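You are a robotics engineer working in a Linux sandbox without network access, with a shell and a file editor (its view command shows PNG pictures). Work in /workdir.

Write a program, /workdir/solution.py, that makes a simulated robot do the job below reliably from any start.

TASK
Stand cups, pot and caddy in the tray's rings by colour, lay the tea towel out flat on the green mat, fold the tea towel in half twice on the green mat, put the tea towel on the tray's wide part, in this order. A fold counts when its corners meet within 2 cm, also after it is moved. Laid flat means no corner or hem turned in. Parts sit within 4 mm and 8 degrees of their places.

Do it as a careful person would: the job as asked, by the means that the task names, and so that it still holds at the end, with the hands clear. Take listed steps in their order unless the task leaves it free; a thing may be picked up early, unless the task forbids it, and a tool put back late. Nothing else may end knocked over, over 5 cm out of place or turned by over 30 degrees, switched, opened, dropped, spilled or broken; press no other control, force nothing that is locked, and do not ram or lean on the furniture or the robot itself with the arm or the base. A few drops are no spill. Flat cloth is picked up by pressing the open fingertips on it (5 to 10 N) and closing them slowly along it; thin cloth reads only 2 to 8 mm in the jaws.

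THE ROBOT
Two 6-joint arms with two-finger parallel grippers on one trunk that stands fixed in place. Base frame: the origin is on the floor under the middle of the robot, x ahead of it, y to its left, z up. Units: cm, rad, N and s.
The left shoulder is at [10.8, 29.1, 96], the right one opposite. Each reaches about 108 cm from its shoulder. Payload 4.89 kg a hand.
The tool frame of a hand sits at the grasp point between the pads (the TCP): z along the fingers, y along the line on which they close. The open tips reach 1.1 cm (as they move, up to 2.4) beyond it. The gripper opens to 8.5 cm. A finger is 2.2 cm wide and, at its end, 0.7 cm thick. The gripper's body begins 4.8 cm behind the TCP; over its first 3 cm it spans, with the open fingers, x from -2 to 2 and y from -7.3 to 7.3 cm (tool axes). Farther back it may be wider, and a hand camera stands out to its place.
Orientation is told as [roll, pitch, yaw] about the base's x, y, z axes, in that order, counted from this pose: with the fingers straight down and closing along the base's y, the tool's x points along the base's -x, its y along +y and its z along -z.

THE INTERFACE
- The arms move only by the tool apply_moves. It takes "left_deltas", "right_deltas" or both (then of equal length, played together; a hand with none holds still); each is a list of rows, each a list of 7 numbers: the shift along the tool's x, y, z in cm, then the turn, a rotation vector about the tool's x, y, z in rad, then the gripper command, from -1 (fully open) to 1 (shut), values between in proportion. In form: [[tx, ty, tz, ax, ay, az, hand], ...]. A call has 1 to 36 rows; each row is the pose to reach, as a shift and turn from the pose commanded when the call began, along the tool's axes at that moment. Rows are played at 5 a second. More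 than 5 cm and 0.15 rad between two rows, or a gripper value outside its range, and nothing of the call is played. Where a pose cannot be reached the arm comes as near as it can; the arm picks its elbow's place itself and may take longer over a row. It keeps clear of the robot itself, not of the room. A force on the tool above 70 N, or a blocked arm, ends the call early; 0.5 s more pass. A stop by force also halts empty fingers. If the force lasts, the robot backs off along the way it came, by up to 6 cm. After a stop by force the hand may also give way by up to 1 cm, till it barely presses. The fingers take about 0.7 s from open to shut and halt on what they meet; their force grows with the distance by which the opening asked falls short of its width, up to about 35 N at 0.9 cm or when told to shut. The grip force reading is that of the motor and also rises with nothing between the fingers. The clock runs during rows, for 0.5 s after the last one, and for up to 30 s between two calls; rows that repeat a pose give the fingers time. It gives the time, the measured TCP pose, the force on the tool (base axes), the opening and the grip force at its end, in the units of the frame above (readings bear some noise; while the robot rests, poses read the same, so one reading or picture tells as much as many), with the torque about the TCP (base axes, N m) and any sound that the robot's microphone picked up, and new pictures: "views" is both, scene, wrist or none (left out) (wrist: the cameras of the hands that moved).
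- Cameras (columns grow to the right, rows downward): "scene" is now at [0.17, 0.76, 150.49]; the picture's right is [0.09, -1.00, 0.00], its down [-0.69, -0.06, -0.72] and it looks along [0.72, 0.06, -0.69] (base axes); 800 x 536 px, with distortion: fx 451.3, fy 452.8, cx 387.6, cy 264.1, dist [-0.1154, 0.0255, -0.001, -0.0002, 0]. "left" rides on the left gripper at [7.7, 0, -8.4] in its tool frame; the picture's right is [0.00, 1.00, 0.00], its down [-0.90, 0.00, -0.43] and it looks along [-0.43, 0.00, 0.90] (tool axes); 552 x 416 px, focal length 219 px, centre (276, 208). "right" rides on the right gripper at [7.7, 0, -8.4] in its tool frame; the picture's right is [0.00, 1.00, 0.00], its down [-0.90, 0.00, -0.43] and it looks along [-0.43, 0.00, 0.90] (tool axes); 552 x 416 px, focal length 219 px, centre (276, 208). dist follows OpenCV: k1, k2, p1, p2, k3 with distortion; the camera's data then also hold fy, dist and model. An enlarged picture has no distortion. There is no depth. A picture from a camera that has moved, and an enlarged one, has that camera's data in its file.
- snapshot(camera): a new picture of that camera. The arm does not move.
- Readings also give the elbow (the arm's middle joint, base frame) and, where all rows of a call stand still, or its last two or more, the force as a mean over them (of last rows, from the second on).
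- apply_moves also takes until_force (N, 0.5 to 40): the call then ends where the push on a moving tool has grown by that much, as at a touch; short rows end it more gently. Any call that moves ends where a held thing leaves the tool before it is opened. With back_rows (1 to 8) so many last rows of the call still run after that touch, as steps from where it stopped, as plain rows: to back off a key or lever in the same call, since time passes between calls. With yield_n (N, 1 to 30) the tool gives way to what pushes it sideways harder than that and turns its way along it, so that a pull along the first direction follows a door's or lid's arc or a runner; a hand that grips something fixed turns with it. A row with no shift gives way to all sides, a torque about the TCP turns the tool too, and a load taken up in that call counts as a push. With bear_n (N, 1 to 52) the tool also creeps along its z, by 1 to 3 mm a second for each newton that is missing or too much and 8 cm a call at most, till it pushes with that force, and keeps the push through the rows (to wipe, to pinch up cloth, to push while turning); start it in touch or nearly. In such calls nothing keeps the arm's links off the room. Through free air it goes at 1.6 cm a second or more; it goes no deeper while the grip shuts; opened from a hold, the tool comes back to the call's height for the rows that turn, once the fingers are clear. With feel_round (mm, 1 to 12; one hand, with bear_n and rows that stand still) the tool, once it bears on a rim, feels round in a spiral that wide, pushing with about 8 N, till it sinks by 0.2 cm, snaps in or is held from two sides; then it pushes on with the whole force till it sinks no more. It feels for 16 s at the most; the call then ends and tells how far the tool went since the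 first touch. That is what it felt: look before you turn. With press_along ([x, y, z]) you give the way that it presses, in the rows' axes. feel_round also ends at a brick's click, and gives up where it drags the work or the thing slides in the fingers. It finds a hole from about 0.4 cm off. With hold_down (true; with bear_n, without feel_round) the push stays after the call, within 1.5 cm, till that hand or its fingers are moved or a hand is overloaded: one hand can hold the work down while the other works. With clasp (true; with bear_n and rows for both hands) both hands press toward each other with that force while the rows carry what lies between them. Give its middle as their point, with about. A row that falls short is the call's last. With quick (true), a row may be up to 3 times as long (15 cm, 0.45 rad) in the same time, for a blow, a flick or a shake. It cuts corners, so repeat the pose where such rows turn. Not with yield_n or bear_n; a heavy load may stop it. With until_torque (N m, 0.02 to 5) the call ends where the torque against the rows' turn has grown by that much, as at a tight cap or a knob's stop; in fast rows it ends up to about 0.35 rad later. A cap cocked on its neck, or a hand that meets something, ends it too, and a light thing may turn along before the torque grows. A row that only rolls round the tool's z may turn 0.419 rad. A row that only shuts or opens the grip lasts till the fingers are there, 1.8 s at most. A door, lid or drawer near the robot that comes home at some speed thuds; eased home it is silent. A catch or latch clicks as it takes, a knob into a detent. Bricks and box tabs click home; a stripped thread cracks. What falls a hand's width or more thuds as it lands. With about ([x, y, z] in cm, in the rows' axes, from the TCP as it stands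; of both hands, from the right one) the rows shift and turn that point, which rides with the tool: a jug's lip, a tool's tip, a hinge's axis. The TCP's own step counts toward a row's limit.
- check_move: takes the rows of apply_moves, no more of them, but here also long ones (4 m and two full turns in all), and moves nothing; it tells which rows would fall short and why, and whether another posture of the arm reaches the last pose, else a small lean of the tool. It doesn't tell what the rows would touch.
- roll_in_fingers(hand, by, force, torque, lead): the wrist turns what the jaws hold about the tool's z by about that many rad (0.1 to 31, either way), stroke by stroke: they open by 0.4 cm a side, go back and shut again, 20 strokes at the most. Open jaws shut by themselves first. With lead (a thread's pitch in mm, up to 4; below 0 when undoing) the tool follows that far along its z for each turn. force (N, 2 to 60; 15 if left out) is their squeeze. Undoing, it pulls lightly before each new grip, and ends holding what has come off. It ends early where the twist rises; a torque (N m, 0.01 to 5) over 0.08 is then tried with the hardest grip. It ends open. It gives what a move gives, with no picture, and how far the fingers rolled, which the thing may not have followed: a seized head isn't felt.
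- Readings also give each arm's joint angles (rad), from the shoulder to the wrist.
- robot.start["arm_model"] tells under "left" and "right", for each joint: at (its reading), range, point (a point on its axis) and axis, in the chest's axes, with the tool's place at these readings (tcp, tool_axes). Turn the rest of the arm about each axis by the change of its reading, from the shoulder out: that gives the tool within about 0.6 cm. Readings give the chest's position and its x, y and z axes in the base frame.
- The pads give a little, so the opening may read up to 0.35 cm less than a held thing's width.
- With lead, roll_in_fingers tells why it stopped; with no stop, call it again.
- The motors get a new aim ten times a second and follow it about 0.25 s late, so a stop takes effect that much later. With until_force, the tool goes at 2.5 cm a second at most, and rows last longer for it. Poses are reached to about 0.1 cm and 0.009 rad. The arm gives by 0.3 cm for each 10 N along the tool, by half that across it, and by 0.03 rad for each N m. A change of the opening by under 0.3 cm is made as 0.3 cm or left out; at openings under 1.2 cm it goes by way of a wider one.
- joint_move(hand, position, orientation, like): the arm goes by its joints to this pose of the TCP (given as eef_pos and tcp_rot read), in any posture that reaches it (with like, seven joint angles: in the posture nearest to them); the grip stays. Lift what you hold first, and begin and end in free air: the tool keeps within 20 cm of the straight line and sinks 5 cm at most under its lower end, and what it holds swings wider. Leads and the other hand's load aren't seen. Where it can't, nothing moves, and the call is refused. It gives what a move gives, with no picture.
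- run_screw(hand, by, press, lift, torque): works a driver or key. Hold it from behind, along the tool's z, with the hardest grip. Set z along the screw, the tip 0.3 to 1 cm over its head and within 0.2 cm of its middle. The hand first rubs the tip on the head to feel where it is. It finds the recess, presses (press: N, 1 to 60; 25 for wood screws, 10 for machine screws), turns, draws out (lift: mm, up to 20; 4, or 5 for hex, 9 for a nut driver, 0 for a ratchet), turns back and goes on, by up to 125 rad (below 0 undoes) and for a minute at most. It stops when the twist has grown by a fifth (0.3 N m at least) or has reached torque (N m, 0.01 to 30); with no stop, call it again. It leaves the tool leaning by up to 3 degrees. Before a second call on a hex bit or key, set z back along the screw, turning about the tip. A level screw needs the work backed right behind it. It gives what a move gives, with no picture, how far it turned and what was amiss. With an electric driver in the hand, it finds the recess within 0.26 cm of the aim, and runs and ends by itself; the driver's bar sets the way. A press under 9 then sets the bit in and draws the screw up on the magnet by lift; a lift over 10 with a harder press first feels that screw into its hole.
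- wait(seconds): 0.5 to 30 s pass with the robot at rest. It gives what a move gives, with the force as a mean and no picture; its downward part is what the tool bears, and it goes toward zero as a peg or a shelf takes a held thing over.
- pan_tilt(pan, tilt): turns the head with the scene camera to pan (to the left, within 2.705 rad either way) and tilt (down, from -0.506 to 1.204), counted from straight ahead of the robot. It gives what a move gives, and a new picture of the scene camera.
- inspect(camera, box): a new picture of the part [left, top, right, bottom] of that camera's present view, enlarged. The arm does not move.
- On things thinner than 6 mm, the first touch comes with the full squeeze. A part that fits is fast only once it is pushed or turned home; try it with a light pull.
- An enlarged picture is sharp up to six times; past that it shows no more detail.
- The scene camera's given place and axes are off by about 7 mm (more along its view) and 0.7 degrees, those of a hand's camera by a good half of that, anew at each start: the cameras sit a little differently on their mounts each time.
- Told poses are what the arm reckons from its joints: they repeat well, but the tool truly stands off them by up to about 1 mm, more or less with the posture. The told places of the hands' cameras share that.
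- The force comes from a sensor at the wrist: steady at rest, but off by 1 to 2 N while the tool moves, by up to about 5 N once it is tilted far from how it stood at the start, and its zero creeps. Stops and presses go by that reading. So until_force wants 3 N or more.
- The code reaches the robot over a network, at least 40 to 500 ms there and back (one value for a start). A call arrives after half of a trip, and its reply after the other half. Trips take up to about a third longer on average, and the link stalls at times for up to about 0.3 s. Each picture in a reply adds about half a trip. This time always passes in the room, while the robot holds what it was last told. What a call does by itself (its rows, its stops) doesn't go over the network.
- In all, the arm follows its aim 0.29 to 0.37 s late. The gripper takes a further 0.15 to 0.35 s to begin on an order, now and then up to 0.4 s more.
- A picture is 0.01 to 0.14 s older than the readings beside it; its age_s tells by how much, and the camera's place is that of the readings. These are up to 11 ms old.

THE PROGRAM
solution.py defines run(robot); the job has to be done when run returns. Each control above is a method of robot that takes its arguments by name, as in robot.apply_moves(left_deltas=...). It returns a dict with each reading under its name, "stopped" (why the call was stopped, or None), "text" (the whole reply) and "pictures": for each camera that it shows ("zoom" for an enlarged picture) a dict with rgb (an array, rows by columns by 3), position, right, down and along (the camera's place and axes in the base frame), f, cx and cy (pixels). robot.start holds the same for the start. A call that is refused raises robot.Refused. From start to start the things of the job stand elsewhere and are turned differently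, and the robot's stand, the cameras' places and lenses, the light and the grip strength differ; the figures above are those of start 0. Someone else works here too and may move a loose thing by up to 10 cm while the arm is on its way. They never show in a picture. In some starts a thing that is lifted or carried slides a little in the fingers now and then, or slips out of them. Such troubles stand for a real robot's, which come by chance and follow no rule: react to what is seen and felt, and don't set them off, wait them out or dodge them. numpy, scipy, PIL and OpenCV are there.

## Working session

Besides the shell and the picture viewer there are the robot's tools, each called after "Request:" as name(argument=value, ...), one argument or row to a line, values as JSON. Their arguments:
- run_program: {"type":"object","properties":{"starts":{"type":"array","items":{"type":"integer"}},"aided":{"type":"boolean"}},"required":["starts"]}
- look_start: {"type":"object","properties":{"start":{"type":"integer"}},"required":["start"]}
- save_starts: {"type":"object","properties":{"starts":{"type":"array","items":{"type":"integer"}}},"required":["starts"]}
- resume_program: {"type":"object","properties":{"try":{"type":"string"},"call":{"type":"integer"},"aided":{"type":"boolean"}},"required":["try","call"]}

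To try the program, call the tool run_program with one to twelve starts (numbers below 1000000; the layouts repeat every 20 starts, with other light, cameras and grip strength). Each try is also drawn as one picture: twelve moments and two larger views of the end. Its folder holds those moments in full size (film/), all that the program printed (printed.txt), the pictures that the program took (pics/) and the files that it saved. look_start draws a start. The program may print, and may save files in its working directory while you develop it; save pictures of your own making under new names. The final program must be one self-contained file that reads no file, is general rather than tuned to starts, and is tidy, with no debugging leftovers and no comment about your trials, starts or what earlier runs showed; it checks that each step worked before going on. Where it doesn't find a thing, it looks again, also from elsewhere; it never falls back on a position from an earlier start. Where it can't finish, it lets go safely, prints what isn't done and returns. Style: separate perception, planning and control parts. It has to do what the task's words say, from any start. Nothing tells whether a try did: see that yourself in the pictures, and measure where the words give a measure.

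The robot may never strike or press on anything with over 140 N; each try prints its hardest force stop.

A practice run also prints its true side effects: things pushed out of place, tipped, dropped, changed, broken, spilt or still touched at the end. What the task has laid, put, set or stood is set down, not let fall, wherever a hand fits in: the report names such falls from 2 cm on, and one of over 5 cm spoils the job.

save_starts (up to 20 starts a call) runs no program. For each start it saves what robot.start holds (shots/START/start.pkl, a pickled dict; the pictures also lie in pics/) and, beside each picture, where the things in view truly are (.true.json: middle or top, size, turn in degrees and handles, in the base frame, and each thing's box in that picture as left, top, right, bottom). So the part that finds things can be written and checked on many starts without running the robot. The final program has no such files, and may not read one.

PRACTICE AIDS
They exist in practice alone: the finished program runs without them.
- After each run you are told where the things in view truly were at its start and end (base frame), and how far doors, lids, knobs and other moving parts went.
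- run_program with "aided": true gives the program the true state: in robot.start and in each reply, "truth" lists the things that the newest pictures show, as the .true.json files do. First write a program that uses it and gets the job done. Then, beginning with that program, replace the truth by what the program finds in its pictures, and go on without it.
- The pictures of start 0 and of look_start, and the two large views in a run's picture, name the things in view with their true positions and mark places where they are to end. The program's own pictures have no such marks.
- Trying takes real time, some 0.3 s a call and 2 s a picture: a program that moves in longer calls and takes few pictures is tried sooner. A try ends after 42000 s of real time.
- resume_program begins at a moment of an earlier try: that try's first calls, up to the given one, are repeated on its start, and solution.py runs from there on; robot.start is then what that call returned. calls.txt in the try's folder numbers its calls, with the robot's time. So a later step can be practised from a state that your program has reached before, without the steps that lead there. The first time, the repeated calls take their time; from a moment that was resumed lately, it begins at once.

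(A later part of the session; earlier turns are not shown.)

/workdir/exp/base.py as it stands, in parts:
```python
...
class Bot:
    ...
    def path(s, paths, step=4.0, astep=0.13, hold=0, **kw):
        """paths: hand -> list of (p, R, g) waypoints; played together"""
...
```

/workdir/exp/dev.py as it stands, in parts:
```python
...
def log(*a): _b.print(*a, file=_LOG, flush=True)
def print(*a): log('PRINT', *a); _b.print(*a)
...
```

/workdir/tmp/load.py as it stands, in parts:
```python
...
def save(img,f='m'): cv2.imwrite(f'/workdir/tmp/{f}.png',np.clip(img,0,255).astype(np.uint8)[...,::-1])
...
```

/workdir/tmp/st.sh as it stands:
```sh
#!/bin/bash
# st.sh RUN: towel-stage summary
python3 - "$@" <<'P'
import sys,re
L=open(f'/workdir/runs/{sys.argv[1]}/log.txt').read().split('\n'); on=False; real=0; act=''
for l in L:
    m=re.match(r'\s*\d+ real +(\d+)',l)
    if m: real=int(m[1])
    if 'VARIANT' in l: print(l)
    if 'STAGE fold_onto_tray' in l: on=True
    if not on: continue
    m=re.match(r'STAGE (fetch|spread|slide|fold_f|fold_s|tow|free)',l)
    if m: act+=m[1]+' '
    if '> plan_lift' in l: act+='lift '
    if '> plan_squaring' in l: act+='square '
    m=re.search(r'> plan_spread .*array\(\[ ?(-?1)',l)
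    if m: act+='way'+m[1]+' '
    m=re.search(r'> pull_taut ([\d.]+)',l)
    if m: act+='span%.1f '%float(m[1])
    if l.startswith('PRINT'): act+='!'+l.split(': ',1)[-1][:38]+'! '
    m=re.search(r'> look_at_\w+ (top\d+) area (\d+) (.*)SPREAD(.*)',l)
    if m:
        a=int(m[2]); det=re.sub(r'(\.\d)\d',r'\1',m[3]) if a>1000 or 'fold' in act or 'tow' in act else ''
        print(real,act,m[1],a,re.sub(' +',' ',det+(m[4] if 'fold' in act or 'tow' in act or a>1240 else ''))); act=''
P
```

```bash
cd /workdir
ls runs; for d in runs/01[3-9]*; do echo $d $(head -1 $d/log.txt) $(stat -c %y $d/log.txt | cut -c12-19) $(tail -1 $d/log.txt | cut -c1-40); done; for s in 22 24 29 35; do echo == $s; tmp/st.sh 023_start$s | cut -c1-200; done
```

```text
002_start0
003_start0
003_start1
003_start2
003_start3
003_start4
003_start5
003_start6
003_start7
004_start0
004_start1
004_start2
004_start5
005_start0
006_start0
006_start12
006_start14
006_start16
006_start3
006_start5
006_start7
006_start9
007_start0
007_start14
007_start2
007_start3
008_start1
008_start14
008_start4
008_start5
009_start1
010_start1
011_start1
012_start1
013_start1
014_start1
015_start1
016_start1
017_start1
018_start1
019_start1
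020_start0
020_start1
020_start12
020_start15
021_start0
021_start1
021_start12
021_start17
021_start22
021_start24
022_start21
022_start22
022_start23
022_start24
022_start25
022_start26
022_start28
022_start29
022_start30
022_start32
022_start35
022_start37
023_start21
023_start22
023_start24
023_start26
023_start29
023_start35
023_start40
023_start47
023_start51
023_start53
023_start56
023_start59
runs/013_start1 1 pic scene towel [[61.6, 7.7, 72.1], [61.0, 7.5, 72.1], [62.4, -35.6, 72.1], [64.3, -35.5, 73.8]] 0.5 74.0 21:33:59 END real 704
runs/014_start1 1 pic scene towel [[79.0, 7.6, 72.2], [49.8, 7.4, 72.1], [50.1, -36.1, 72.1], [79.3, -35.5, 72.1]] 1.0 72.9 21:37:43
runs/015_start1 1 pic scene towel [[79.0, 7.6, 72.2], [49.8, 7.4, 72.1], [50.1, -36.1, 72.1], [79.3, -35.5, 72.1]] 1.0 72.9 21:50:16 END real 692
runs/016_start1 1 pic scene towel [[84.9, -9.1, 72.1], [55.2, -10.0, 72.1], [55.0, -10.6, 72.1], [84.1, -10.1, 72.1]] 0.5 73.6 22:10:41 END real 1097
runs/017_start1 1 pic scene towel [[84.9, -9.1, 72.1], [55.2, -10.0, 72.1], [55.0, -10.6, 72.1], [84.1, -10.1, 72.1]] 0.5 73.6 22:31:26 END real 907
runs/018_start1 1 pic right towel [[61.0, -17.7, 72.2], [59.4, -18.9, 72.1], [59.3, -19.4, 72.1], [61.2, -17.9, 72.1]] 0.27 75.4 02:24:56 END real 3231
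runs/019_start1 1 pic right towel [[61.0, -17.7, 72.2], [59.4, -18.9, 72.1], [59.3, -19.4, 72.1], [61.2, -17.9, 72.1]] 0.27 75.4 02:42:53 END real 513
== 22
VARIANT 1 f1 6.0 f2 6.0 lean2 0.6
566  top1 0 
945 fetch  top2 478 
1369 way-1 spread span47.5  top3 534 
1652 way1 spread span40.2  top4 1146 [ 81.6 -16.4] d[27.1 26.2] b[42.5 42.9] skew 1.7 dir 88 mf 2.5 
1715 slide  top5 1266 [ 76.4 -15.8] d[28.8 29.3] b[43.4 43.0] skew 1.9 dir 91 mf 2.0 [29.2 26.1 40. 42.7 52.2 47. ]
1777 slide  top6 1282 [ 81.2 -16.3] d[29.3 29.5] b[42.9 43.5] skew 1.5 dir 94 mf 2.2 [29.3 26.7 40.5 42.4 52.4 47.5]
1839 slide  top7 1274 [ 74.9 -17.0] d[29.2 29.3] b[43.2 43.3] skew 1.7 dir 91 mf 2.1 [29.2 26.7 40.3 42.6 52.5 47.3]
2069 way1 spread span40.1  top8 1271 [ 82.0 -15.5] d[28.6 29.5] b[43.1 43.7] skew 1.5 dir 89 mf 2.3 [27.9 26.3 40.6 42.3 52.1 46.8]
2129 slide  top9 1279 [ 75.9 -15.3] d[29.1 29.3] b[43.4 43.5] skew 1.3 dir 91 mf 2.1 [28.8 26.3 40.5 42.9 52.3 47.5]
2187 slide  top10 1286 [ 81.2 -15.9] d[29.4 29.4] b[42.9 43.7] skew 1.1 dir 94 mf 2.2 [29.1 26.8 40.6 42.5 52.3 47.7]
2252 slide  top11 1281 [ 75.0 -16.4 ] d[29.3 29.3] b[43.4 43.4] skew 1.5 dir 91 mf 2.0 [29.1 26.8 40.3 43. 52.5 47.7]
2482 way1 spread span40.2  top12 1190 [ 81.2 -15.4] d[25.7 28.7] b[43.5 43.4] skew 2.6 dir 88 mf 2.2 
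2544 slide  top13 1281 [ 76.1 -15.1] d[29.2 29.3] b[43.5 43.4] skew 1.2 dir 91 mf 2.1 [29.3 26.4 40.4 42.9 52.4 47.7]
2603 slide  top14 1288 [ 81.9 -15.2] d[29.3 29.4] b[43.1 43.8] skew 1.2 dir 91 mf 2.2 [29.3 26.7 40.7 42.5 52.5 47.7]
2665 slide  top15 1285 [ 75.7 -15.3] d[29.3 29.3] b[43.5 43.5] skew 1.2 dir 91 mf 2.1 [29.4 26.8 40.5 43. 52.6 47.9]
2889 way1 spread span40.1  top16 1183 [ 81.1 -15.3] d[26.1 28.0] b[43.5 43.4] skew 2.1 dir 89 mf 2.2 
2950 slide  top17 1281 [ 76.0 -15.0] d[29.2 29.3] b[43.5 43.5 ] skew 1.3 dir 91 mf 2.1 [29.3 26.2 40.4 43. 52.3 47.6]
3002 slide  top18 1291 [ 80.6 -15.8] d[29.5 29.4] b[43.2 43.6] skew 0.9 dir 95 mf 2.2 [29.3 26.8 40.7 42.8 52.5 47.9]
3061 slide  top19 1281 [ 74.3 -16.5] d[29.3 29.3 ] b[43.4 43.4] skew 1.2 dir 91 mf 2.1 [29.2 26.8 40.6 43. 52.6 47.9]
3302 way1 spread span40.6  top20 1190 [ 81.0 -15.4] d[26.1 28.4] b[43.2 43.6] skew 2.1 dir 89 mf 2.2 
3362 slide  top21 1281 [ 75.8 -15.2] d[29.2 29.3] b[43.5 43.5] skew 1.2 dir 91 mf 2.1 [29.3 26.2 40.4 43. 52.4 47.7]
3421 slide  top22 1291 [ 80.2 -16.1] d[29.6 29.1] b[43.4 43.7] skew 0.8 dir 96 mf 2.2 [29.3 26.4 40.8 43. 52.4 48.1]
3480 slide  top23 1284 [ 73.9 -16.9] d[29.3 29.3] b[43.4 43.5] skew 1.1 dir 92 mf 2.1 [29.2 26.6 40.6 43. 52.5 47.8]
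3724 way1 spread span40.5  top24 1195 [ 81.2 -15.2] d[25.7 29. ] b[43.5 43.4] skew 2.6 dir 88 mf 2.2 
3788 slide  top25 1280 [ 75.8 -14.9] d[29.2 29.2] b[43.5 43.5] skew 1.1 dir 91 mf 2.1 [29.3 26.3 40.5 43.1 52.4 47.8]
3845 slide  top26 1287 [ 81.1 -15.2] d[29.4 29.4] b[43.1 43.7] skew 0.8 dir 93 mf 2.3 [29.4 26.8 40.8 42.6 52.6 47.8]
3912 slide  top27 1283 [ 74.7 -15.5] d[29.2 29.3] b[43.4 43.5] skew 1.2 dir 91 mf 2.0 [29.3 26.8 40.5 43.1 52.7 47.9]
4161 way1 spread span40.2  top28 1189 [ 81.1 -15.5] d[25.8 28.6] b[43.4 43.4] skew 2.5 dir 88 mf 2.2 
4234 slide  top29 1282 [ 76.0 -15.3 ] d[29.2 29.3] b[43.6 43.4] skew 1.3 dir 91 mf 2.0 [29.2 26.3 40.5 43.1 52.4 47.7]
4301 slide  top30 1290 [ 80.9 -15.8] d[29.5 29.3] b[43.2 43.7] skew 0.8 dir 94 mf 2.2 [29.3 26.7 40.8 42.9 52.6 48. ]
4367 slide  top31 1285 [ 74.6 -16.1 ] d[29.4 29.3] b[43.5 43.5] skew 1.2 dir 92 mf 2.1 [29.3 26.7 40.7 43.1 52.7 47.9]
4661 way1 spread span40.4  top32 1190 [ 81.0 -15.3] d[26.2 28.4] b[43.2 43.5] skew 2.0 dir 88 mf 2.3 
4728 slide  top33 1283 [ 75.8 -15.1] d[29.2 29.3] b[43.4 43.7] skew 1.1 dir 91 mf 2.2 [29.2 26.2 40.6 43. 52.4 47.7]
4802 slide  top34 1286 [ 81.2 -15.4] d[29.4 29.5] b[42.9 43.7] skew 1.0 dir 93 mf 2.3 [29.4 26.7 40.8 42.6 52.6 47.7]
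4878 slide  top35 1285 [ 74.8 -15.5] d[29.3 29.4] b[43.5 43.4] skew 1.3 dir 92 mf 2.1 [29.4 26.7 40.4 43.1 52.7 47.7]
5176 way1 spread span40.4  top36 1184 [ 81.2 -15.3] d[26.1 28.4] b[43.1 43.5] skew 2.4 dir 89 mf 2.3 
5251 slide  top37 1284 [ 76.1 -15.3] d[29.2 29.3] b[43.5 43.6] skew 1.3 dir 91 mf 2.1 [29.2 26.1 40.6 42.8 52.3 47.6]
5315 slide  top38 1291 [ 80.6 -15.9] d[29.5 29.2] b[43.4 43.7] skew 0.8 dir 95 mf 2.2 [29.2 26.3 40.8 42.9 52.3 47.9]
5390 slide  top39 1284 [ 74.3 -16.5] d[29.3 29.2] b[43.5 43.6] skew 1.2 dir 92 mf 2.1 [29.3 26.5 40.7 43.1 52.5 47.9]
5682 way1 spread span40.2  top40 1181 [ 81.1 -15.4] d[26.3 27.6] b[43.6 43.4] skew 1.7 dir 89 mf 2.1 
5765 slide  top41 1281 [ 76.0 -15.1] d[29.1 29.3] b[43.5 43.5] skew 1.4 dir 91 mf 2.1 [29.1 26.1 40.5 42.7 52.2 47.5]
5850 slide  top42 1286 [ 80.8 -15.5 ] d[29.5 29.2] b[43.1 43.8] skew 0.8 dir 94 mf 2.3 [29.3 26.7 40.9 42.5 52.6 47.7]
5927 slide  top43 1282 [ 74.5 -16.0] d[29.2 29.2] b[43.3 43.7] skew 1.2 dir 91 mf 2.1 [29.1 26.6 40.8 42.8 52.6 47.8]
== 24
VARIANT 2 f1 4.3 f2 8.4 lean2 0.6
617  top1 0 
1020 fetch  top2 457 
1346 way-1 spread span41.3  top3 1028 [ 76.5 -13.8] d[24.3 27.4] b[37.8 42.3] skew 2.6 dir 87 mf 3.9 
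1409 slide  top4 1219 [ 80.0 -14.6] d[26.3 30.4] b[41.4 43.7] skew 2.3 dir 92 mf 1.1 
1472 slide  top5 1069 [ 75.7 -15.3] d[22.8 26.2] b[43.1 43.1] skew 0.9 dir 88 mf 1.0 
1715 way1 spread span40.0  top6 1261 [ 86.7 -15.5] d[29.5 27.7] b[43.5 43.7] skew 0.4 dir 91 mf 1.5 [27. 25.6 43.5 41.9 50.4 49.9]
1765 slide  top7 1295 [ 80.7 -15.6] d[29.3 29.4] b[43.6 43.7] skew 0.7 dir 90 mf 0.9 [27.5 29.5 43.4 42. 52.5 50.1]
1821 slide  top8 1297 [ 83.9 -17.3] d[29.3 29.3] b[43.6 43.8] skew 0.5 dir 99 mf 1.0 [27.8 29.7 43.5 41.9 52.5 50.4]
1884 slide  top9 1263 [ 77.9 -18.4] d[29.6 27.8] b[43.4 43.7] skew 1.7 dir 92 mf 1.1 [27.6 29.6 43.4 41.9 52.6 50.1]
2126 way1 spread span40.7  top10 1184 [ 86.2 -15.7] d[26.9 26.9] b[43.5 43.6] skew 0.7 dir 90 mf 1.1 
2177 slide  top11 1294 [ 81.2 -15.7] d[29.2 29.6] b[43.3 43.8] skew 1.0 dir 90 mf 1.2 [27.5 29.6 43.5 41.4 52.6 49.6]
2233 slide  top12 1295 [ 84.1 -17.1] d[29.3 29.3] b[43.5 43.9] skew 0.5 dir 99 mf 1.0 [27.7 29.6 43.6 41.7 52.6 50.1]
2285 slide  top13 1279 [ 78.1 -18.1] d[29.9 28.3] b[43.5 43.4] skew 1.7 dir 92 mf 1.2 [27.7 29.6 43.2 41.8 52.6 49.8]
2524 way-1 spread span40.4  top14 1191 [ 77.1 -15.3] d[26.6 27.7] b[43.7 43.2] skew 0.1 dir 90 mf 1.4 
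2581 slide  top15 1296 [ 80.7 -16.4] d[29.5 29.3] b[43.8 43.4] skew 0.3 dir 95 mf 1.4 [27.6 29.5 43.1 42.1 52.3 50.1]
2642 slide  top16 1135 [ 76.3 -17.3] d[25.9 25.8] b[43.8 43.1] skew 0.7 dir 90 mf 1.4 
2695 slide  top17 1298 [ 79.7 -18.4] d[29.6 29.2] b[43.8 43.5] skew 0.4 dir 96 mf 1.4 [27.7 29.6 43.2 42.2 52.5 50.3]
2917 way1 spread span40.3  top18 1194 [ 86.1 -15.5] d[27.2 26.9] b[43.5 43.7] skew 0.7 dir 90 mf 1.1 
2970 slide  top19 1292 [ 81. -15.6] d[29.2 29.6] b[43.4 43.7] skew 1.0 dir 90 mf 1.3 [27.6 29.5 43.4 41.5 52.5 49.8]
3021 slide  top20 1297 [ 84.4 -17.2] d[29.4 29.3] b[43.6 43.8] skew 0.5 dir 100 mf 1.3 [27.6 29.2 43.6 41.9 52.4 50.1]
3073 slide  top21 1279 [ 78.3 -18.2] d[29.7 28.6] b[43.5 43.4] skew 1.6 dir 93 mf 1.3 [27.5 29.4 43. 41.8 52.4 49.7]
3283 way-1 spread span40.4  top22 1155 [ 77.7 -15.1 ] d[25.8 26.5 ] b[43.6 43.6] skew 0.8 dir 90 mf 1.4 
3332 slide  top23 1298 [ 81.0 -16.2] d[29.5 29.3] b[43.8 43.4] skew 0.6 dir 95 mf 1.5 [27.7 29.2 43.2 42. 52.4 50. ]
3390 slide  top24 1142 [ 76.4 -17.1] d[26.0 25.9] b[43.7 43.3] skew 0.7 dir 90 mf 1.4 
3443 slide  top25 1295 [ 79.5 -18.9 ] d[29.7 29.1 ] b[43.9 43.5] skew 0.7 dir 98 mf 1.5 [27.6 29.4 43.2 42.2 52.4 50.1]
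3690 way1 spread span40.6  top26 1185 [ 86.4 -15.5] d[26.7 26.9] b[43.7 43.7] skew 0.9 dir 90 mf 1.2 
3746 slide  top27 1294 [ 81.4 -15.5] d[29.1 29.6] b[43.6 43.7] skew 1.0 dir 90 mf 1.2 [27.7 29.6 43.3 41.7 52.5 50. ]
3806 slide  top28 1296 [ 84.6 -17.0] d[29.3 29.3] b[43.6 43.9] skew 0.4 dir 99 mf 1.0 [28. 29.5 43.4 41.8 52.4 50.4]
3863 slide  top29 1288 [ 78.4 -18.0] d[29.4 29.3] b[43.7 43.3] skew 1.0 dir 93 mf 1.2 [27.8 29.6 43. 42. 52.5 50. ]
4124 way1 spread span40.6  top30 1202 [ 86.4 -15.5] d[27.1 27.3] b[43.5 43.8] skew 0.9 dir 90 mf 1.4 
4187 slide  top31 1298 [ 81.2 -15.6] d[29.3 29.6] b[43.4 43.9 ] skew 1.0 dir 90 mf 0.9 [28.7 29.4 43.4 41.8 52.4 50.7]
4241 square  top32 1305 [ 81.1 -15.6 ] d[29.4 29.7 ] b[43.6 43.8] skew 0.0 dir 90 mf 0.9 [28.6 29.4 43.6 42.3 52.3 51.3]
4534 fold_f !the left arm fell short of a pose.! free  top33 664 [ 80.5 -17.2] d[29.8 29.9] b[21.9 21.9] skew 0.2 dir 91 mf 0.5 [28.4 29.6 0.5 1.4 29.4 28.6]
4681 way-1 spread !the fingers did not catch the towel.! free  top34 630 [ 80.9 -16.8 ] d[29.0 29.6] b[21.3 21.0] skew 1.6 dir 91 mf 0.3 [28.4 29. 0.6 0.8 28.8 28.6]
5080 way-1 spread span32.3  top35 771 
5283 way1 spread !the fingers did not catch the towel.! free  top36 773 [76.6 -7.8] d[36.0 23.2] b[25.7 29.1] skew 9.5 dir 103 mf 1.6 [27.4 22.5 40.7 20.5 46.8 16.8]
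5667 way1 spread span38.5  top37 854 
== 29
VARIANT 4 f1 4.3 f2 6.0 lean2 0.6
568  top1 0 
888 fetch  top2 492 
1230 way-1 spread span40.2  top3 638 
1542 way-1 spread span37.4  top4 619 
1849 way1 spread span37.2  top5 1107 [ 82.0 -12.0] d[30.4 25.1] b[40.0 40.2] skew 3.5 dir 90 mf 2.9 
1913 slide  top6 1249 [ 76.6 -11.3] d[29.5 29.5] b[42.6 42.2] skew 2.1 dir 90 mf 4.1 [28.9 24.4 39.4 42.2 52.1 44.9]
1969 slide  top7 1259 [ 82.4 -11.5] d[29.2 29.4] b[42.6 43.3] skew 1.7 dir 91 mf 3.9 [29.3 25. 40.1 42. 52.4 45.6]
2022 slide  top8 1273 [ 75.2 -11.1] d[29.3 29.3] b[43.5 43.0] skew 1.5 dir 94 mf 3.2 [29.1 25.2 39.9 43. 52.6 46.2]
2156 way1 spread !the fingers did not catch the towel.! free  top9 1249 [ 76.3 -10.7] d[28.7 28.8] b[43.3 43.3] skew 2.2 dir 95 mf 3.2 [28.3 24.4 40.3 42.8 52.3 45.7]
2449 way1 spread !stopped in row 6 (right hand): the hel! free  top10 515 
2825 way-1 spread span35.6  top11 572 
3117 way1 spread span40.4  top12 775 
3324 way1 lift  top13 467 
3620 way-1 spread span47.9  top14 506 
3986 way-1 spread span50.3 !the towel slipped out of the fingers.! free  top15 462 [73.5 -6.6] d[15.5 32.6] b[50.8 28.5] skew 36.3 dir 123 mf 11.2 [26.6 5.6 40.3 19.4 45.5 14. ]
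4382 way-1 spread span47.9  top16 489 
4685 way1 spread span40.5  top17 1225 [81.3 -8.4] d[28.6 28.7] b[42.2 43.1] skew 2.4 dir 88 mf 2.6 
4752 slide  top18 1240 [75.2 -8.1] d[29.0 28.9] b[42.6 42.6] skew 3.1 dir 90 mf 2.2 
4832 slide  top19 1253 [81.4 -8.2] d[29.2 28.9] b[42.4 43.4 ] skew 2.4 dir 90 mf 2.4 [29.6 26. 40.5 41.8 52.4 46.6]
4909 slide  top20 1257 [75.4 -8.4] d[29.1 28.8] b[43.1 43.1 ] skew 2.3 dir 89 mf 2.1 [29.6 26.1 40.5 42.7 52.7 47.1]
5207 way1 spread span40.1  top21 1254 [82.1 -8.8] d[29.2 28.7] b[42.5 43.5] skew 2.1 dir 90 mf 2.3 [29.1 25.7 40.8 41.8 52.5 46.4]
5284 slide  top22 1263 [76.1 -9.0] d[29.3 28.8] b[43.1 43.3] skew 2.2 dir 89 mf 2.1 [29.2 26.2 40.5 42.5 52.8 46.7]
5348 slide  top23 1269 [82.1 -9.3] d[29.4 29.1] b[43.0 43.3 ] skew 1.9 dir 90 mf 2.2 [29.6 26.4 40.6 42.6 52.8 47.2]
5411 slide  top24 1270 [76.0 -9.6] d[29.3 29.0] b[43.4 43.0] skew 1.9 dir 89 mf 2.1 [29.5 26.4 40.2 43. 52.8 47.2]
5689 way1 spread span40.5  top25 1255 [81.5 -9. ] d[29.3 28.7] b[42.7 43.5] skew 1.9 dir 89 mf 2.4 [28.9 25.8 40.8 41.8 52.4 46.4]
5766 slide  top26 1265 [75.4 -9.1 ] d[29.3 28.8] b[43.1 43.3] skew 1.9 dir 89 mf 2.1 [29.1 26.2 40.5 42.6 52.7 46.9]
5845 slide  top27 1269 [81.5 -9.2] d[29.5 28.8] b[43.1 43.4] skew 1.8 dir 89 mf 2.3 [29.5 26.4 40.8 42.5 52.7 47.3]
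5928 slide  top28 1269 [75.5 -9.5 ] d[29.3 29.0] b[43.2 43.1] skew 1.9 dir 89 mf 2.1 [29.4 26.4 40.4 42.9 52.8 47.2]
== 35
VARIANT 5 f1 6.0 f2 8.4 lean2 0.6
848  top1 0 
1184 fetch  top2 481 
1496 way-1 spread span45.3  top3 622 
1731 way1 spread span39.6  top4 1163 [ 81.9 -25.5] d[26.9 26.5] b[42.6 43.2] skew 2.1 dir 88 mf 1.9 
1787 slide  top5 1274 [ 76.8 -25.1] d[29.1 29.4] b[43.1 43.1] skew 2.1 dir 90 mf 0.6 [28.5 28.5 42.9 42.3 52.3 50.2]
1830 square  top6 1303 [ 76.8 -25.2] d[29.4 29.7] b[43.4 43.7] skew 0.4 dir 91 mf 0.6 [28.7 29. 43.6 42.8 52.4 51.5]
2110 fold_f  top7 689 [ 74.9 -16.9] d[31.7 29.7] b[23.6 21.0] skew 0.6 dir 87 mf 2.6 [28.9 29.1 2.6 4. 31.6 26.4]
2113 !the folded towel's corners do not meet! free  top8 688 [ 74.8 -16.9] d[31.7 29.8 ] b[23.5 21.0] skew 0.6 dir 87 mf 2.5 [28.9 29.1 2.6 4. 31.6 26.4]
2471 way-1 spread span33.9  top9 817 
2798 way1 spread span31.8  top10 1162 [ 81.1 -28.3] d[27. 27.0] b[42.1 43.3 ] skew 0.2 dir 90 mf 2.5 
2847 slide  top11 1264 [ 76.1 -28.2] d[29.1 29.4] b[42.7 43.1] skew 1.0 dir 90 mf 2.1 [27.7 29.5 42.5 38.4 52.2 46.5]
2904 slide  top12 1268 [ 79.4 -29.4] d[29.4 29.1] b[43.1 43.2] skew 0.1 dir 98 mf 2.4 [27.5 29.3 43.1 39. 52.2 47.4]
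2958 slide  top13 1251 [ 73.1 -30.4 ] d[29.6 28.8] b[43.6 42.0] skew 0.2 dir 92 mf 2.8 [27.3 29.6 42.7 39.1 52.5 46.8]
3202 way1 spread span38.2  top14 1179 [ 80.8 -26.7] d[26.5 27.1] b[43.7 43.2] skew 0.8 dir 90 mf 0.8 
3249 slide  top15 1282 [ 75.8 -26.8] d[29.1 29.5] b[43.4 43.2] skew 1.0 dir 90 mf 1.1 [27.5 29.3 43.1 41.4 52.3 49.4]
3294 slide  top16 1290 [ 79.6 -28.4] d[29.5 29.2] b[43.4 43.5 ] skew 0.4 dir 98 mf 1.2 [27.5 29.1 43.4 41.7 52.3 49.9]
3348 slide  top17 1277 [ 73.3 -29.5] d[29.3 29.2] b[43.4 43.2] skew 1.0 dir 92 mf 1.2 [27.2 29.4 43. 41.6 52.2 49.4]
3584 way1 spread span39.6  top18 1181 [ 81.1 -25.6 ] d[26.5 26.9] b[43.5 43.5] skew 0.9 dir 91 mf 1.4 
3635 slide  top19 1280 [ 76.0 -25.8] d[29.1 29.3] b[43.2 43.5] skew 1.0 dir 89 mf 1.2 [27.5 29.3 43.3 41.3 52.4 49.4]
3691 slide  top20 1289 [ 79.8 -27.3] d[29.5 29.1] b[43.4 43.5] skew 0.4 dir 98 mf 1.2 [27.7 29.1 43.4 41.6 52.3 49.9]
3742 slide  top21 1278 [ 73.5 -28.3] d[29.4 29.2] b[43.4 43.1] skew 0.9 dir 92 mf 1.2 [27.5 29.4 42.9 41.6 52.3 49.4]
3974 way-1 spread span40.0  top22 1265 [ 73.0 -24.0] d[28.8 29.4 ] b[43.6 42.5] skew 0.6 dir 90 mf 1.4 [26.7 28.9 42.7 41.8 52. 49.1]
4032 slide  top23 1287 [ 77.4 -24.9 ] d[29.4 29.2 ] b[43.6 43.3] skew 0.6 dir 94 mf 1.3 [27.5 29. 43.1 41.8 52.4 49.6]
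4095 slide  top24 1197 [ 72.1 -25.7 ] d[27.4 27.0] b[43.7 43.1] skew 0.9 dir 90 mf 1.3 
4159 slide  top25 1290 [ 76.3 -26.3] d[29.4 29.3] b[43.5 43.4] skew 0.7 dir 93 mf 1.2 [27.7 29.5 43.2 41.9 52.5 49.9]
4429 way-1 spread span40.0  top26 1163 [ 72.5 -24.2] d[26.7 26.2] b[43.6 43.3] skew 0.7 dir 90 mf 1.3 
4489 slide  top27 1289 [ 77.1 -24.6 ] d[29.5 29.2] b[43.6 43.3] skew 0.8 dir 91 mf 1.3 [27.5 29.2 43.1 41.9 52.6 49.6]
4544 slide  top28 1189 [ 72.1 -24.8] d[27.1 26.9] b[43.7 43.2] skew 0.7 dir 90 mf 1.3 
4608 slide  top29 1291 [ 75.9 -25.5] d[29.5 29.3] b[43.5 43.4] skew 0.8 dir 94 mf 1.2 [27.6 29.5 43. 41.8 52.4 49.9]
4914 way-1 spread span40.0  top30 1160 [ 72.6 -24.5] d[25.6 26.9] b[43.9 43.0] skew 0.1 dir 91 mf 2.0 
4980 slide  top31 1286 [ 76.2 -25.2] d[29.4 29.2] b[43.5 43.3] skew 0.6 dir 94 mf 1.3 [27.5 29.2 42.9 41.7 52.3 49.5]
5054 slide  top32 1148 [ 71.5 -25.7] d[26.5 25.7] b[43.8 43.2] skew 0.9 dir 90 mf 1.4 
5122 slide  top33 1290 [ 75.4 -26.5] d[29.4 29.4] b[43.6 43.3] skew 0.7 dir 94 mf 1.2 [27.7 29.4 42.9 41.9 52.5 49.7]
5409 way1 spread span40.4  top34 1178 [ 81.6 -25.7] d[25.9 27.3] b[43.5 43.6] skew 1.5 dir 91 mf 1.6 
5479 slide  top35 1279 [ 76.5 -25.8] d[28.9 29.3] b[43.3 43.7] skew 1.4 dir 90 mf 1.0 [27.6 29. 43.2 41.3 52.3 49.3]
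5529 square  top36 1293 [ 76.5 -25.7] d[29.0 29.5] b[43.5 43.8] skew 0.2 dir 91 mf 1.0 [27.7 29.1 43.5 41.6 52. 50.3]
5876 fold_f  top37 619 [ 75.5 -16.4 ] d[29.6 29.8] b[20.5 20.6 ] skew 0.0 dir 90 mf 0.7 [27.9 29.4 0.6 1.7 29.1 28.1]
```

```bash
cd /workdir; cat > tmp/ears.py <<'E'
import re, sys, numpy as np, cv2, ast
from PIL import Image, ImageDraw
def looks(run):
    L=open(f'/workdir/runs/{run}/log.txt').read().split('\n'); last=None; out={}
    for l in L:
        m=re.search(r'pic \w+ towel (\[\[.*\]\]) ([\d.]+) ([\d.]+)',l)
        if m: last=(np.array(ast.literal_eval(m[1])),float(m[2]),float(m[3]))
        m=re.search(r'> look_at_\w+ top(\d+)',l)
        if m: out[int(m[1])]=last
    return out
if __name__=='__main__':
    for run,ks in (('023_start22',range(2,13)),('023_start24',list(range(2,18))+[30,31,32]),('023_start29',range(3,9)),('023_start35',range(9,24)),('023_start47',range(1,40)),('023_start53',range(1,12)),('023_start56',range(1,12)),('023_start59',range(1,14))):
        lk=looks(run); print(run)
        for k in ks:
            if k in lk and lk[k] is not None and lk[k][1]>0.85: print('  ',k,lk[k][0].tolist(),lk[k][1:])
E
python3 tmp/ears.py | cut -c1-130; python3 -c "
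from PIL import Image; print(Image.open('/workdir/runs/023_start22/top05.png').size)"
```

```text
023_start22
   4 [[68.0, -37.9, 72.1], [93.2, -36.8, 72.1], [94.0, 4.8, 72.1], [72.7, 2.1, 72.1]] (0.86, 74.7)
   5 [[62.4, -37.8, 72.1], [91.6, -36.2, 72.1], [90.1, 6.5, 72.1], [64.4, 2.1, 72.1]] (0.97, 73.2)
   6 [[68.6, -39.4, 72.1], [97.7, -36.0, 72.1], [94.3, 6.3, 72.1], [68.1, 1.1, 72.1]] (0.98, 72.7)
   7 [[60.9, -39.3, 72.1], [90.1, -37.7, 72.1], [89.3, 4.9, 72.1], [62.9, 1.0, 72.1]] (0.98, 72.7)
   8 [[67.8, -37.5, 72.1], [95.7, -36.4, 72.1], [96.6, 5.9, 72.1], [70.5, 3.0, 72.1]] (0.96, 73.7)
   9 [[61.8, -37.5, 72.1], [90.6, -36.4, 72.1], [90.0, 6.5, 72.1], [63.9, 2.9, 72.1]] (0.99, 73.2)
   10 [[68.2, -38.8, 72.1], [97.2, -36.1, 72.1], [94.7, 6.3, 72.1], [68.3, 1.8, 72.1]] (0.99, 72.7)
   11 [[61.0, -38.6, 72.1], [90.1, -37.4, 72.1], [89.3, 5.6, 72.1], [62.8, 1.7, 72.1]] (0.98, 72.7)
   12 [[67.9, -37.3, 72.1], [93.1, -36.6, 72.1], [96.6, 6.0, 72.1], [70.6, 3.1, 72.1]] (0.9, 74.8)
023_start24
   4 [[70.7, -35.5, 72.1], [92.1, -34.3, 72.1], [94.7, 5.6, 72.4], [64.9, 6.9, 72.1]] (0.93, 74.0)
   5 [[63.0, -35.8, 72.1], [84.7, -36.1, 72.1], [89.5, 5.3, 72.4], [59.8, 6.9, 72.1]] (0.93, 73.9)
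   6 [[72.6, -37.4, 72.1], [99.6, -35.9, 72.1], [98.2, 6.0, 72.1], [72.6, 6.1, 72.2]] (0.96, 74.2)
   7 [[66.3, -37.5, 72.1], [93.8, -35.9, 72.1], [95.6, 6.1, 72.1], [66.1, 5.9, 72.2]] (1.0, 73.2)
   8 [[73.2, -41.2, 72.1], [100.3, -35.2, 72.1], [95.3, 6.4, 72.1], [66.0, 1.7, 72.2]] (1.0, 72.7)
   9 [[64.6, -41.3, 72.1], [92.0, -37.8, 72.1], [91.1, 4.1, 72.1], [61.6, 2.0, 72.2]] (0.99, 72.8)
   10 [[73.3, -37.6, 72.1], [98.0, -34.7, 72.5], [98.6, 6.0, 72.1], [73.0, 5.8, 72.2]] (0.9, 75.0)
   11 [[66.9, -37.7, 72.1], [94.3, -35.4, 72.1], [96.2, 6.0, 72.1], [66.6, 5.8, 72.2]] (0.98, 72.9)
   12 [[73.5, -41.1, 72.1], [100.5, -34.8, 72.1], [95.6, 6.6, 72.1], [66.4, 1.9, 72.2]] (1.0, 72.6)
   13 [[64.9, -40.9, 72.1], [92.4, -37.3, 72.1], [91.5, 4.5, 72.1], [62.0, 2.2, 72.2]] (0.99, 72.8)
   14 [[61.8, -37.0, 72.1], [88.9, -35.5, 72.1], [90.8, 6.4, 72.1], [62.8, 5.2, 72.1]] (0.96, 74.6)
   15 [[68.4, -39.3, 72.1], [95.7, -35.4, 72.1], [93.5, 6.6, 72.1], [64.2, 3.6, 72.2]] (0.99, 72.9)
   16 [[60.1, -39.2, 72.1], [87.8, -37.5, 72.1], [89.1, 4.6, 72.1], [59.5, 3.6, 72.2]] (0.99, 72.8)
   17 [[67.5, -41.6, 72.1], [94.9, -37.4, 72.1], [92.3, 4.7, 72.1], [62.9, 1.4, 72.2]] (1.0, 72.8)
   30 [[73.3, -37.5, 72.1], [100.1, -34.2, 72.1], [98.5, 6.2, 72.1], [72.7, 5.9, 72.3]] (0.9, 74.9)
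   31 [[66.8, -37.5, 72.1], [95.4, -35.8, 72.1], [96.0, 6.0, 72.1], [66.6, 5.9, 72.3]] (0.98, 73.4)
   32 [[66.7, -37.4, 72.1], [95.3, -36.3, 72.1], [95.9, 6.0, 72.1], [66.5, 6.2, 72.3]] (1.0, 73.4)
023_start29
   5 [[67.9, -32.6, 72.1], [96.4, -30.5, 72.1], [93.7, 11.6, 72.5], [76.1, 6.0, 73.0]] (0.86, 74.7)
   6 [[62.2, -32.7, 72.1], [91.1, -31.6, 72.1], [91.2, 10.6, 72.4], [67.2, 6.4, 73.1]] (0.95, 73.4)
   7 [[68.6, -33.6, 72.1], [97.8, -31.5, 72.1], [96.9, 10.5, 72.1], [72.3, 6.3, 73.0]] (0.97, 73.5)
   8 [[62.3, -33.7, 72.1], [91.3, -30.8, 72.1], [88.1, 12.1, 72.1], [63.6, 6.2, 72.8]] (0.98, 73.4)
023_start35
   10 [[68.3, -50.1, 72.1], [92.1, -43.6, 72.9], [95.7, -8.9, 72.1], [67.8, -7.3, 72.1]] (0.87, 74.9)
   11 [[61.7, -49.9, 72.1], [89.0, -45.1, 72.7], [91.2, -6.8, 72.1], [61.7, -7.4, 72.1]] (0.96, 74.0)
   12 [[68.4, -53.3, 72.1], [94.7, -45.1, 72.6], [91.2, -6.3, 72.1], [62.2, -10.6, 72.1]] (0.98, 73.2)
   13 [[59.7, -53.2, 72.1], [86.4, -47.6, 72.7], [87.3, -8.5, 72.1], [57.8, -10.5, 72.1]] (0.98, 73.2)
   14 [[68.0, -48.8, 72.1], [92.1, -47.3, 72.2], [92.9, -5.1, 72.1], [67.5, -5.6, 72.1]] (0.88, 74.9)
   15 [[61.5, -48.8, 72.1], [88.9, -46.7, 72.1], [90.6, -5.3, 72.1], [61.3, -5.7, 72.1]] (1.0, 72.8)
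   16 [[68.6, -52.4, 72.1], [95.5, -46.7, 72.1], [91.1, -5.2, 72.1], [62.3, -9.5, 72.1]] (0.99, 72.7)
   17 [[60.1, -52.2, 72.1], [87.1, -49.2, 72.1], [87.3, -7.6, 72.1], [57.9, -9.3, 72.1]] (0.98, 72.9)
   18 [[68.4, -47.8, 72.1], [94.5, -44.9, 72.1], [92.9, -3.8, 72.1], [67.7, -4.5, 72.1]] (0.89, 74.9)
   19 [[61.6, -47.8, 72.1], [89.0, -45.7, 72.1], [91.0, -4.4, 72.1], [61.7, -4.5, 72.1]] (0.98, 73.0)
   20 [[68.8, -51.3, 72.1], [95.9, -45.5, 72.1], [91.4, -4.1, 72.1], [62.6, -8.3, 72.1]] (0.99, 72.7)
   21 [[60.3, -51.0, 72.1], [87.6, -47.9, 72.1], [87.5, -6.3, 72.1], [58.2, -8.2, 72.1]] (0.99, 72.8)
   22 [[59.1, -46.2, 72.1], [85.7, -44.2, 72.1], [87.2, -2.4, 72.1], [58.3, -3.5, 72.1]] (0.97, 73.0)
   23 [[64.9, -48.1, 72.1], [92.1, -44.1, 72.1], [90.3, -2.3, 72.1], [61.4, -5.1, 72.1]] (0.99, 72.9)
023_start47
   11 [[91.5, 0.7, 72.8], [64.6, 0.2, 73.1], [63.6, -40.2, 72.1], [88.0, -41.7, 72.5]] (0.94, 73.6)
   12 [[96.1, 0.8, 72.6], [68.8, -1.3, 73.1], [67.7, -43.0, 72.1], [96.5, -41.3, 72.8]] (0.97, 73.2)
   13 [[90.5, 0.3, 72.6], [62.9, -1.5, 73.1], [60.9, -43.0, 72.1], [89.8, -42.2, 72.9]] (0.97, 73.1)
   14 [[90.4, 0.3, 72.6], [62.8, -1.0, 73.2], [61.0, -43.1, 72.1], [90.1, -42.7, 72.9]] (0.98, 73.2)
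   15 [[95.7, 0.9, 72.1], [69.1, -0.3, 73.2], [67.7, -42.4, 72.1], [95.9, -41.5, 72.5]] (0.96, 73.3)
   16 [[90.3, 0.9, 72.1], [62.9, -0.3, 73.1], [61.2, -42.4, 72.1], [90.0, -42.0, 72.3]] (0.97, 73.1)
   17 [[95.5, 0.6, 72.1], [67.8, -1.2, 73.1], [67.8, -43.4, 72.1], [97.0, -41.5, 72.5]] (0.98, 73.1)
   18 [[90.1, 0.1, 72.1], [62.4, -1.2, 73.1], [60.5, -43.2, 72.1], [89.8, -42.9, 72.5]] (1.0, 73.1)
   19 [[96.0, 1.0, 72.1], [69.6, 0.5, 73.1], [66.8, -41.7, 72.1], [96.0, -41.4, 72.3]] (0.97, 73.3)
   20 [[90.0, 1.7, 72.1], [62.7, 0.4, 73.1], [60.9, -41.7, 72.1], [90.0, -41.4, 72.3]] (0.98, 73.1)
   21 [[95.4, 1.4, 72.1], [67.7, -0.6, 73.1], [67.6, -42.9, 72.1], [96.9, -41.1, 72.5]] (0.98, 73.1)
   22 [[89.8, 0.4, 72.1], [62.1, -0.7, 73.1], [60.3, -42.9, 72.1], [89.6, -42.5, 72.5]] (0.99, 73.1)
   23 [[88.8, 0.4, 72.1], [63.5, -0.4, 73.1], [59.3, -42.1, 72.1], [88.2, -42.7, 72.5]] (0.94, 73.6)
   24 [[96.2, 1.0, 72.1], [69.6, 0.0, 73.1], [67.5, -42.3, 72.1], [96.1, -41.6, 72.4]] (0.96, 73.7)
   25 [[90.4, 1.5, 72.1], [63.0, 0.1, 73.1], [61.5, -42.3, 72.1], [90.7, -41.7, 72.1]] (0.99, 73.1)
   26 [[90.3, 1.5, 72.1], [62.8, 0.2, 73.1], [61.5, -42.2, 72.1], [90.9, -41.8, 72.3]] (1.0, 73.1)
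   27 [[95.3, 1.1, 72.1], [67.5, -0.9, 73.1], [67.6, -43.4, 72.1], [97.2, -41.6, 72.5]] (0.99, 73.1)
023_start53
   3 [[58.0, -34.5, 72.2], [85.0, -34.3, 72.1], [85.6, 8.7, 72.1], [57.2, 6.2, 72.2]] (0.93, 74.9)
   4 [[62.8, -35.3, 72.1], [91.5, -34.5, 72.1], [91.8, 8.6, 72.1], [62.5, 7.1, 72.5]] (0.97, 72.9)
   5 [[62.9, -35.4, 72.1], [91.7, -34.9, 72.1], [91.7, 8.6, 72.1], [62.1, 7.5, 72.5]] (0.99, 72.8)
023_start56
   5 [[62.9, -37.5, 72.1], [90.2, -36.6, 72.1], [87.9, 6.2, 72.1], [63.1, 4.9, 72.1]] (0.88, 74.7)
   6 [[56.7, -37.5, 72.1], [86.0, -37.1, 72.1], [86.0, 6.1, 72.1], [56.6, 4.7, 72.1]] (0.97, 72.7)
   7 [[56.8, -37.9, 72.1], [86.3, -37.6, 72.1], [85.8, 5.8, 72.1], [56.3, 5.3, 72.1]] (0.99, 72.6)
023_start59
   5 [[57.6, -34.8, 72.4], [86.3, -35.1, 72.1], [81.9, 7.2, 72.1], [57.3, 7.3, 72.1]] (0.95, 74.0)
   6 [[62.8, -34.2, 72.5], [91.9, -35.1, 72.1], [89.4, 7.2, 72.1], [64.6, 8.5, 72.1]] (0.94, 73.6)
   7 [[57.5, -34.4, 72.6], [86.5, -34.1, 72.1], [86.5, 9.3, 72.1], [57.1, 8.3, 72.1]] (0.98, 72.6)
   8 [[57.5, -34.5, 72.6], [86.7, -34.4, 72.1], [86.4, 9.1, 72.1], [56.9, 8.7, 72.1]] (1.0, 72.6)
(388, 375)
```

```bash
cd /workdir; cat > tmp/ears2.py <<'E'
import sys; sys.path.insert(0,'tmp')
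from ears import *
from scipy import ndimage
def crop(run,k,ci):
    im=np.array(Image.open(f'runs/{run}/top{k:02d}.png').convert('RGB')).astype(int)
    mag=(im[...,0]>240)&(im[...,1]<30)&(im[...,2]>240)
    lab,n=ndimage.label(ndimage.binary_dilation(mag,iterations=1)); cs=np.array(ndimage.center_of_mass(mag,lab,range(1,n+1)))
    c=looks(run)[k][0]; rel=-(c[:,:2]-c[:,:2].mean(0))/0.15
    p=cs[np.argmin(np.linalg.norm((cs-cs.mean(0))-rel[ci],axis=1))]
    im=np.pad(im,((50,50),(50,50),(0,0))); r,q=int(p[0])+50,int(p[1])+50
    t=Image.fromarray(im[r-40:r+40,q-40:q+40].astype(np.uint8)).resize((320,320),Image.BICUBIC)
    ImageDraw.Draw(t).text((3,3),f'{run[9:]}/{k} z{c[ci][2]}',fill=(255,255,0),stroke_width=1,stroke_fill=(0,0,0)); return t
items=[('023_start22',7,3),('023_start22',11,3),('023_start24',7,1),('023_start24',30,1),('023_start24',31,1),('023_start35',13,1),('023_start35',15,1),('023_start29',8,3),('023_start29',24,3),('023_start47',14,1),('023_start47',26,1),('023_start47',27,1)]
W=Image.new('RGB',(320*4,320*3))
for i,it in enumerate(items): W.paste(crop(*it),(i%4*320,i//4*320))
W.save('tmp/m.png')
E
python3 tmp/ears2.py
```

```text
(no output)
```

View /workdir/tmp/m.png

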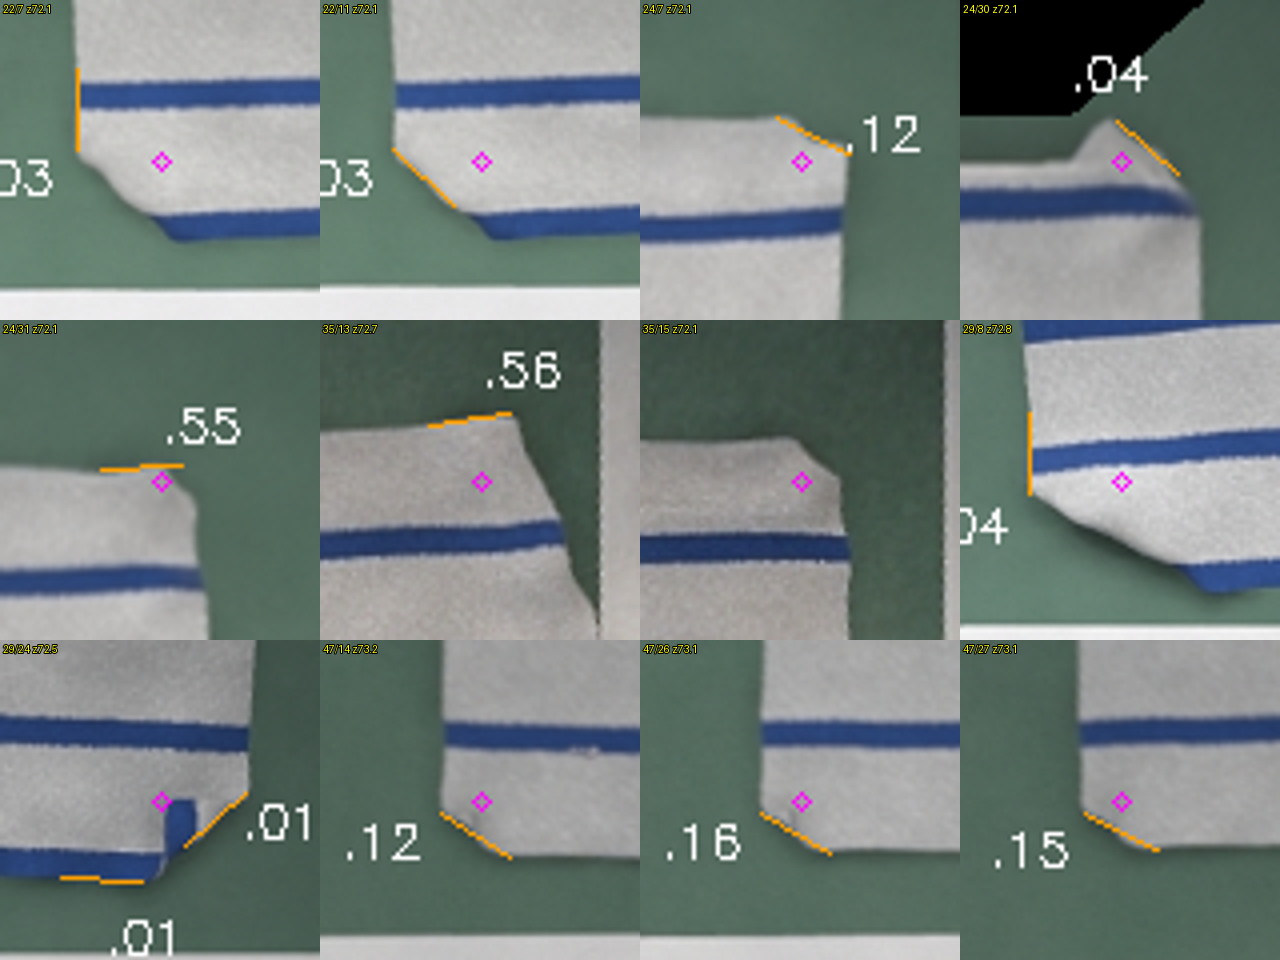

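```bash
cd /workdir
cat build.sh; cat > exp/z0.py <<'E'
def run(robot):
    for k in range(6):
        robot.wait(seconds=1.0); log('T', _time.strftime('%H:%M:%S'))
E
./build.sh dev exp/z0.py; head -12 runs/023_start22/calls.txt
```

```text
#!/bin/bash
# ./build.sh -> final solution.py ; ./build.sh dev [extra.py] -> with logging wrapper
cd /workdir
cat src/*.py > solution.py
if [ "$1" = dev ]; then
  sed '/^#EXTRA#/,$d' exp/dev.py >> solution.py
  shift; for f in "$@"; do cat "$f" >> solution.py; done
  sed '1,/^#EXTRA#/d' exp/dev.py >> solution.py
fi
python3 -m py_compile solution.py && wc -l solution.py; rm -rf __pycache__
2333 solution.py
1 2.1 s apply_moves
2 2.2 s snapshot
3 5.1 s apply_moves
4 5.2 s snapshot
5 8.9 s apply_moves
6 14.9 s apply_moves
7 17.1 s apply_moves
8 21.1 s apply_moves
9 21.2 s snapshot
10 21.4 s snapshot
11 24.5 s apply_moves
12 24.6 s snapshot
```

Request:
resume_program(
  try="023_start22",
  call=2,
  aided=true,
)

```text
start 22: the program ran to its end; ended at 12 s after 6 calls; force stops 0; side effects: none; picture: runs/024_start22/film.png
truly, at the start (base frame, cm): tea tray middle [94.6, 36.7, 73.0], turned -1.0 degrees; small tea cup middle [65.4, 13.2, 74.6], turned 105.0 degrees; small tea cup middle [90.3, 16.1, 74.6], turned -85.0 degrees; sugar pot middle [59.0, 22.5, 74.8], turned 96.0 degrees; tea caddy middle [74.7, 17.9, 74.8], turned -87.0 degrees; tea towel middle [71.5, 35.4, 74.0], its own corners [[70.4, 47.9, 72.1], [65.5, 40.0, 72.1], [78.4, 23.5, 72.1], [79.6, 26.5, 72.1]], 21% lying open; green mat top [84.0, -15.2, 72.0], turned -90.0 degrees; tray's wide part top [98.3, 36.6, 72.6], turned -1.0 degrees; microfibre cloth middle [65.1, 82.9, 74.3], its own corners [[47.4, 98.7, 74.3], [49.5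, 66.4, 74.3], [81.8, 67.8, 74.4], [79.7, 100.0, 74.3]], 100% lying open
truly, at the end (base frame, cm): tea tray middle [94.6, 36.7, 73.0], turned -1.0 degrees; small tea cup middle [65.4, 13.2, 74.6], turned 105.0 degrees; small tea cup middle [90.3, 16.1, 74.6], turned -85.0 degrees; sugar pot middle [59.0, 22.5, 74.8], turned 96.0 degrees; tea caddy middle [74.7, 17.9, 74.8], turned -87.0 degrees; tea towel middle [71.5, 35.4, 74.0], its own corners [[70.4, 47.9, 72.1], [65.5, 40.0, 72.1], [78.4, 23.5, 72.1], [79.6, 26.5, 72.1]], 21% lying open; green mat top [84.0, -15.2, 72.0], turned -90.0 degrees; tray's wide part top [98.3, 36.6, 72.6], turned -1.0 degrees; microfibre cloth middle [65.1, 82.9, 74.3], its own corners [[47.4, 98.7, 74.3], [49.5, 66.4, 74.3], [81.8, 67.8, 74.4], [79.7, 100.0, 74.3]], 100% lying open
```

Request:
resume_program(
  try="023_start24",
  call=2,
  aided=true,
)

```text
start 24: the program ran to its end; ended at 13 s after 6 calls; force stops 0; side effects: none; picture: runs/025_start24/film.png
truly, at the start (base frame, cm): tea tray middle [97.4, 35.9, 73.0], turned 99.0 degrees; small tea cup middle [72.5, 15.6, 74.6], turned -98.0 degrees; small tea cup middle [93.8, 13.4, 74.6], turned -34.0 degrees; sugar pot middle [64.0, 17.7, 74.8], turned -11.0 degrees; tea caddy middle [82.2, 13.4, 74.8], turned -108.0 degrees; tea towel middle [71.1, 36.2, 73.9], its own corners [[69.7, 48.0, 72.1], [64.6, 40.0, 72.1], [78.0, 22.4, 72.1], [80.3, 28.3, 72.1]], 22% lying open; green mat top [89.0, -15.2, 72.0], turned -90.0 degrees; tray's wide part top [96.8, 39.6, 72.6], turned 99.0 degrees
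truly, at the end (base frame, cm): tea tray middle [97.4, 35.9, 73.0], turned 99.0 degrees; small tea cup middle [72.5, 15.6, 74.6], turned -98.0 degrees; small tea cup middle [93.8, 13.4, 74.6], turned -34.0 degrees; sugar pot middle [64.0, 17.7, 74.8], turned -11.0 degrees; tea caddy middle [82.2, 13.4, 74.8], turned -108.0 degrees; tea towel middle [71.1, 36.2, 73.9], its own corners [[69.7, 48.0, 72.1], [64.6, 40.0, 72.1], [78.0, 22.4, 72.1], [80.3, 28.3, 72.1]], 22% lying open; green mat top [89.0, -15.2, 72.0], turned -90.0 degrees; tray's wide part top [96.8, 39.6, 72.6], turned 99.0 degrees; microfibre cloth middle [70.1, 82.9, 74.3], its own corners [[52.4, 98.7, 74.3], [54.5, 66.4, 74.3], [86.8, 67.8, 74.4], [84.7, 100.0, 74.3]], 100% lying open
```

```bash
cd /workdir; tail -n 20 runs/02[45]*/log.txt | grep -v real
```

```text
==> runs/024_start22/log.txt <==
WALL 17:25:43
T 17:25:46
T 17:25:48
T 17:25:49
T 17:25:50
T 17:25:52
T 17:25:53

==> runs/025_start24/log.txt <==
WALL 17:26:20
T 17:26:23
T 17:26:24
T 17:26:26
T 17:26:27
T 17:26:28
T 17:26:30
```

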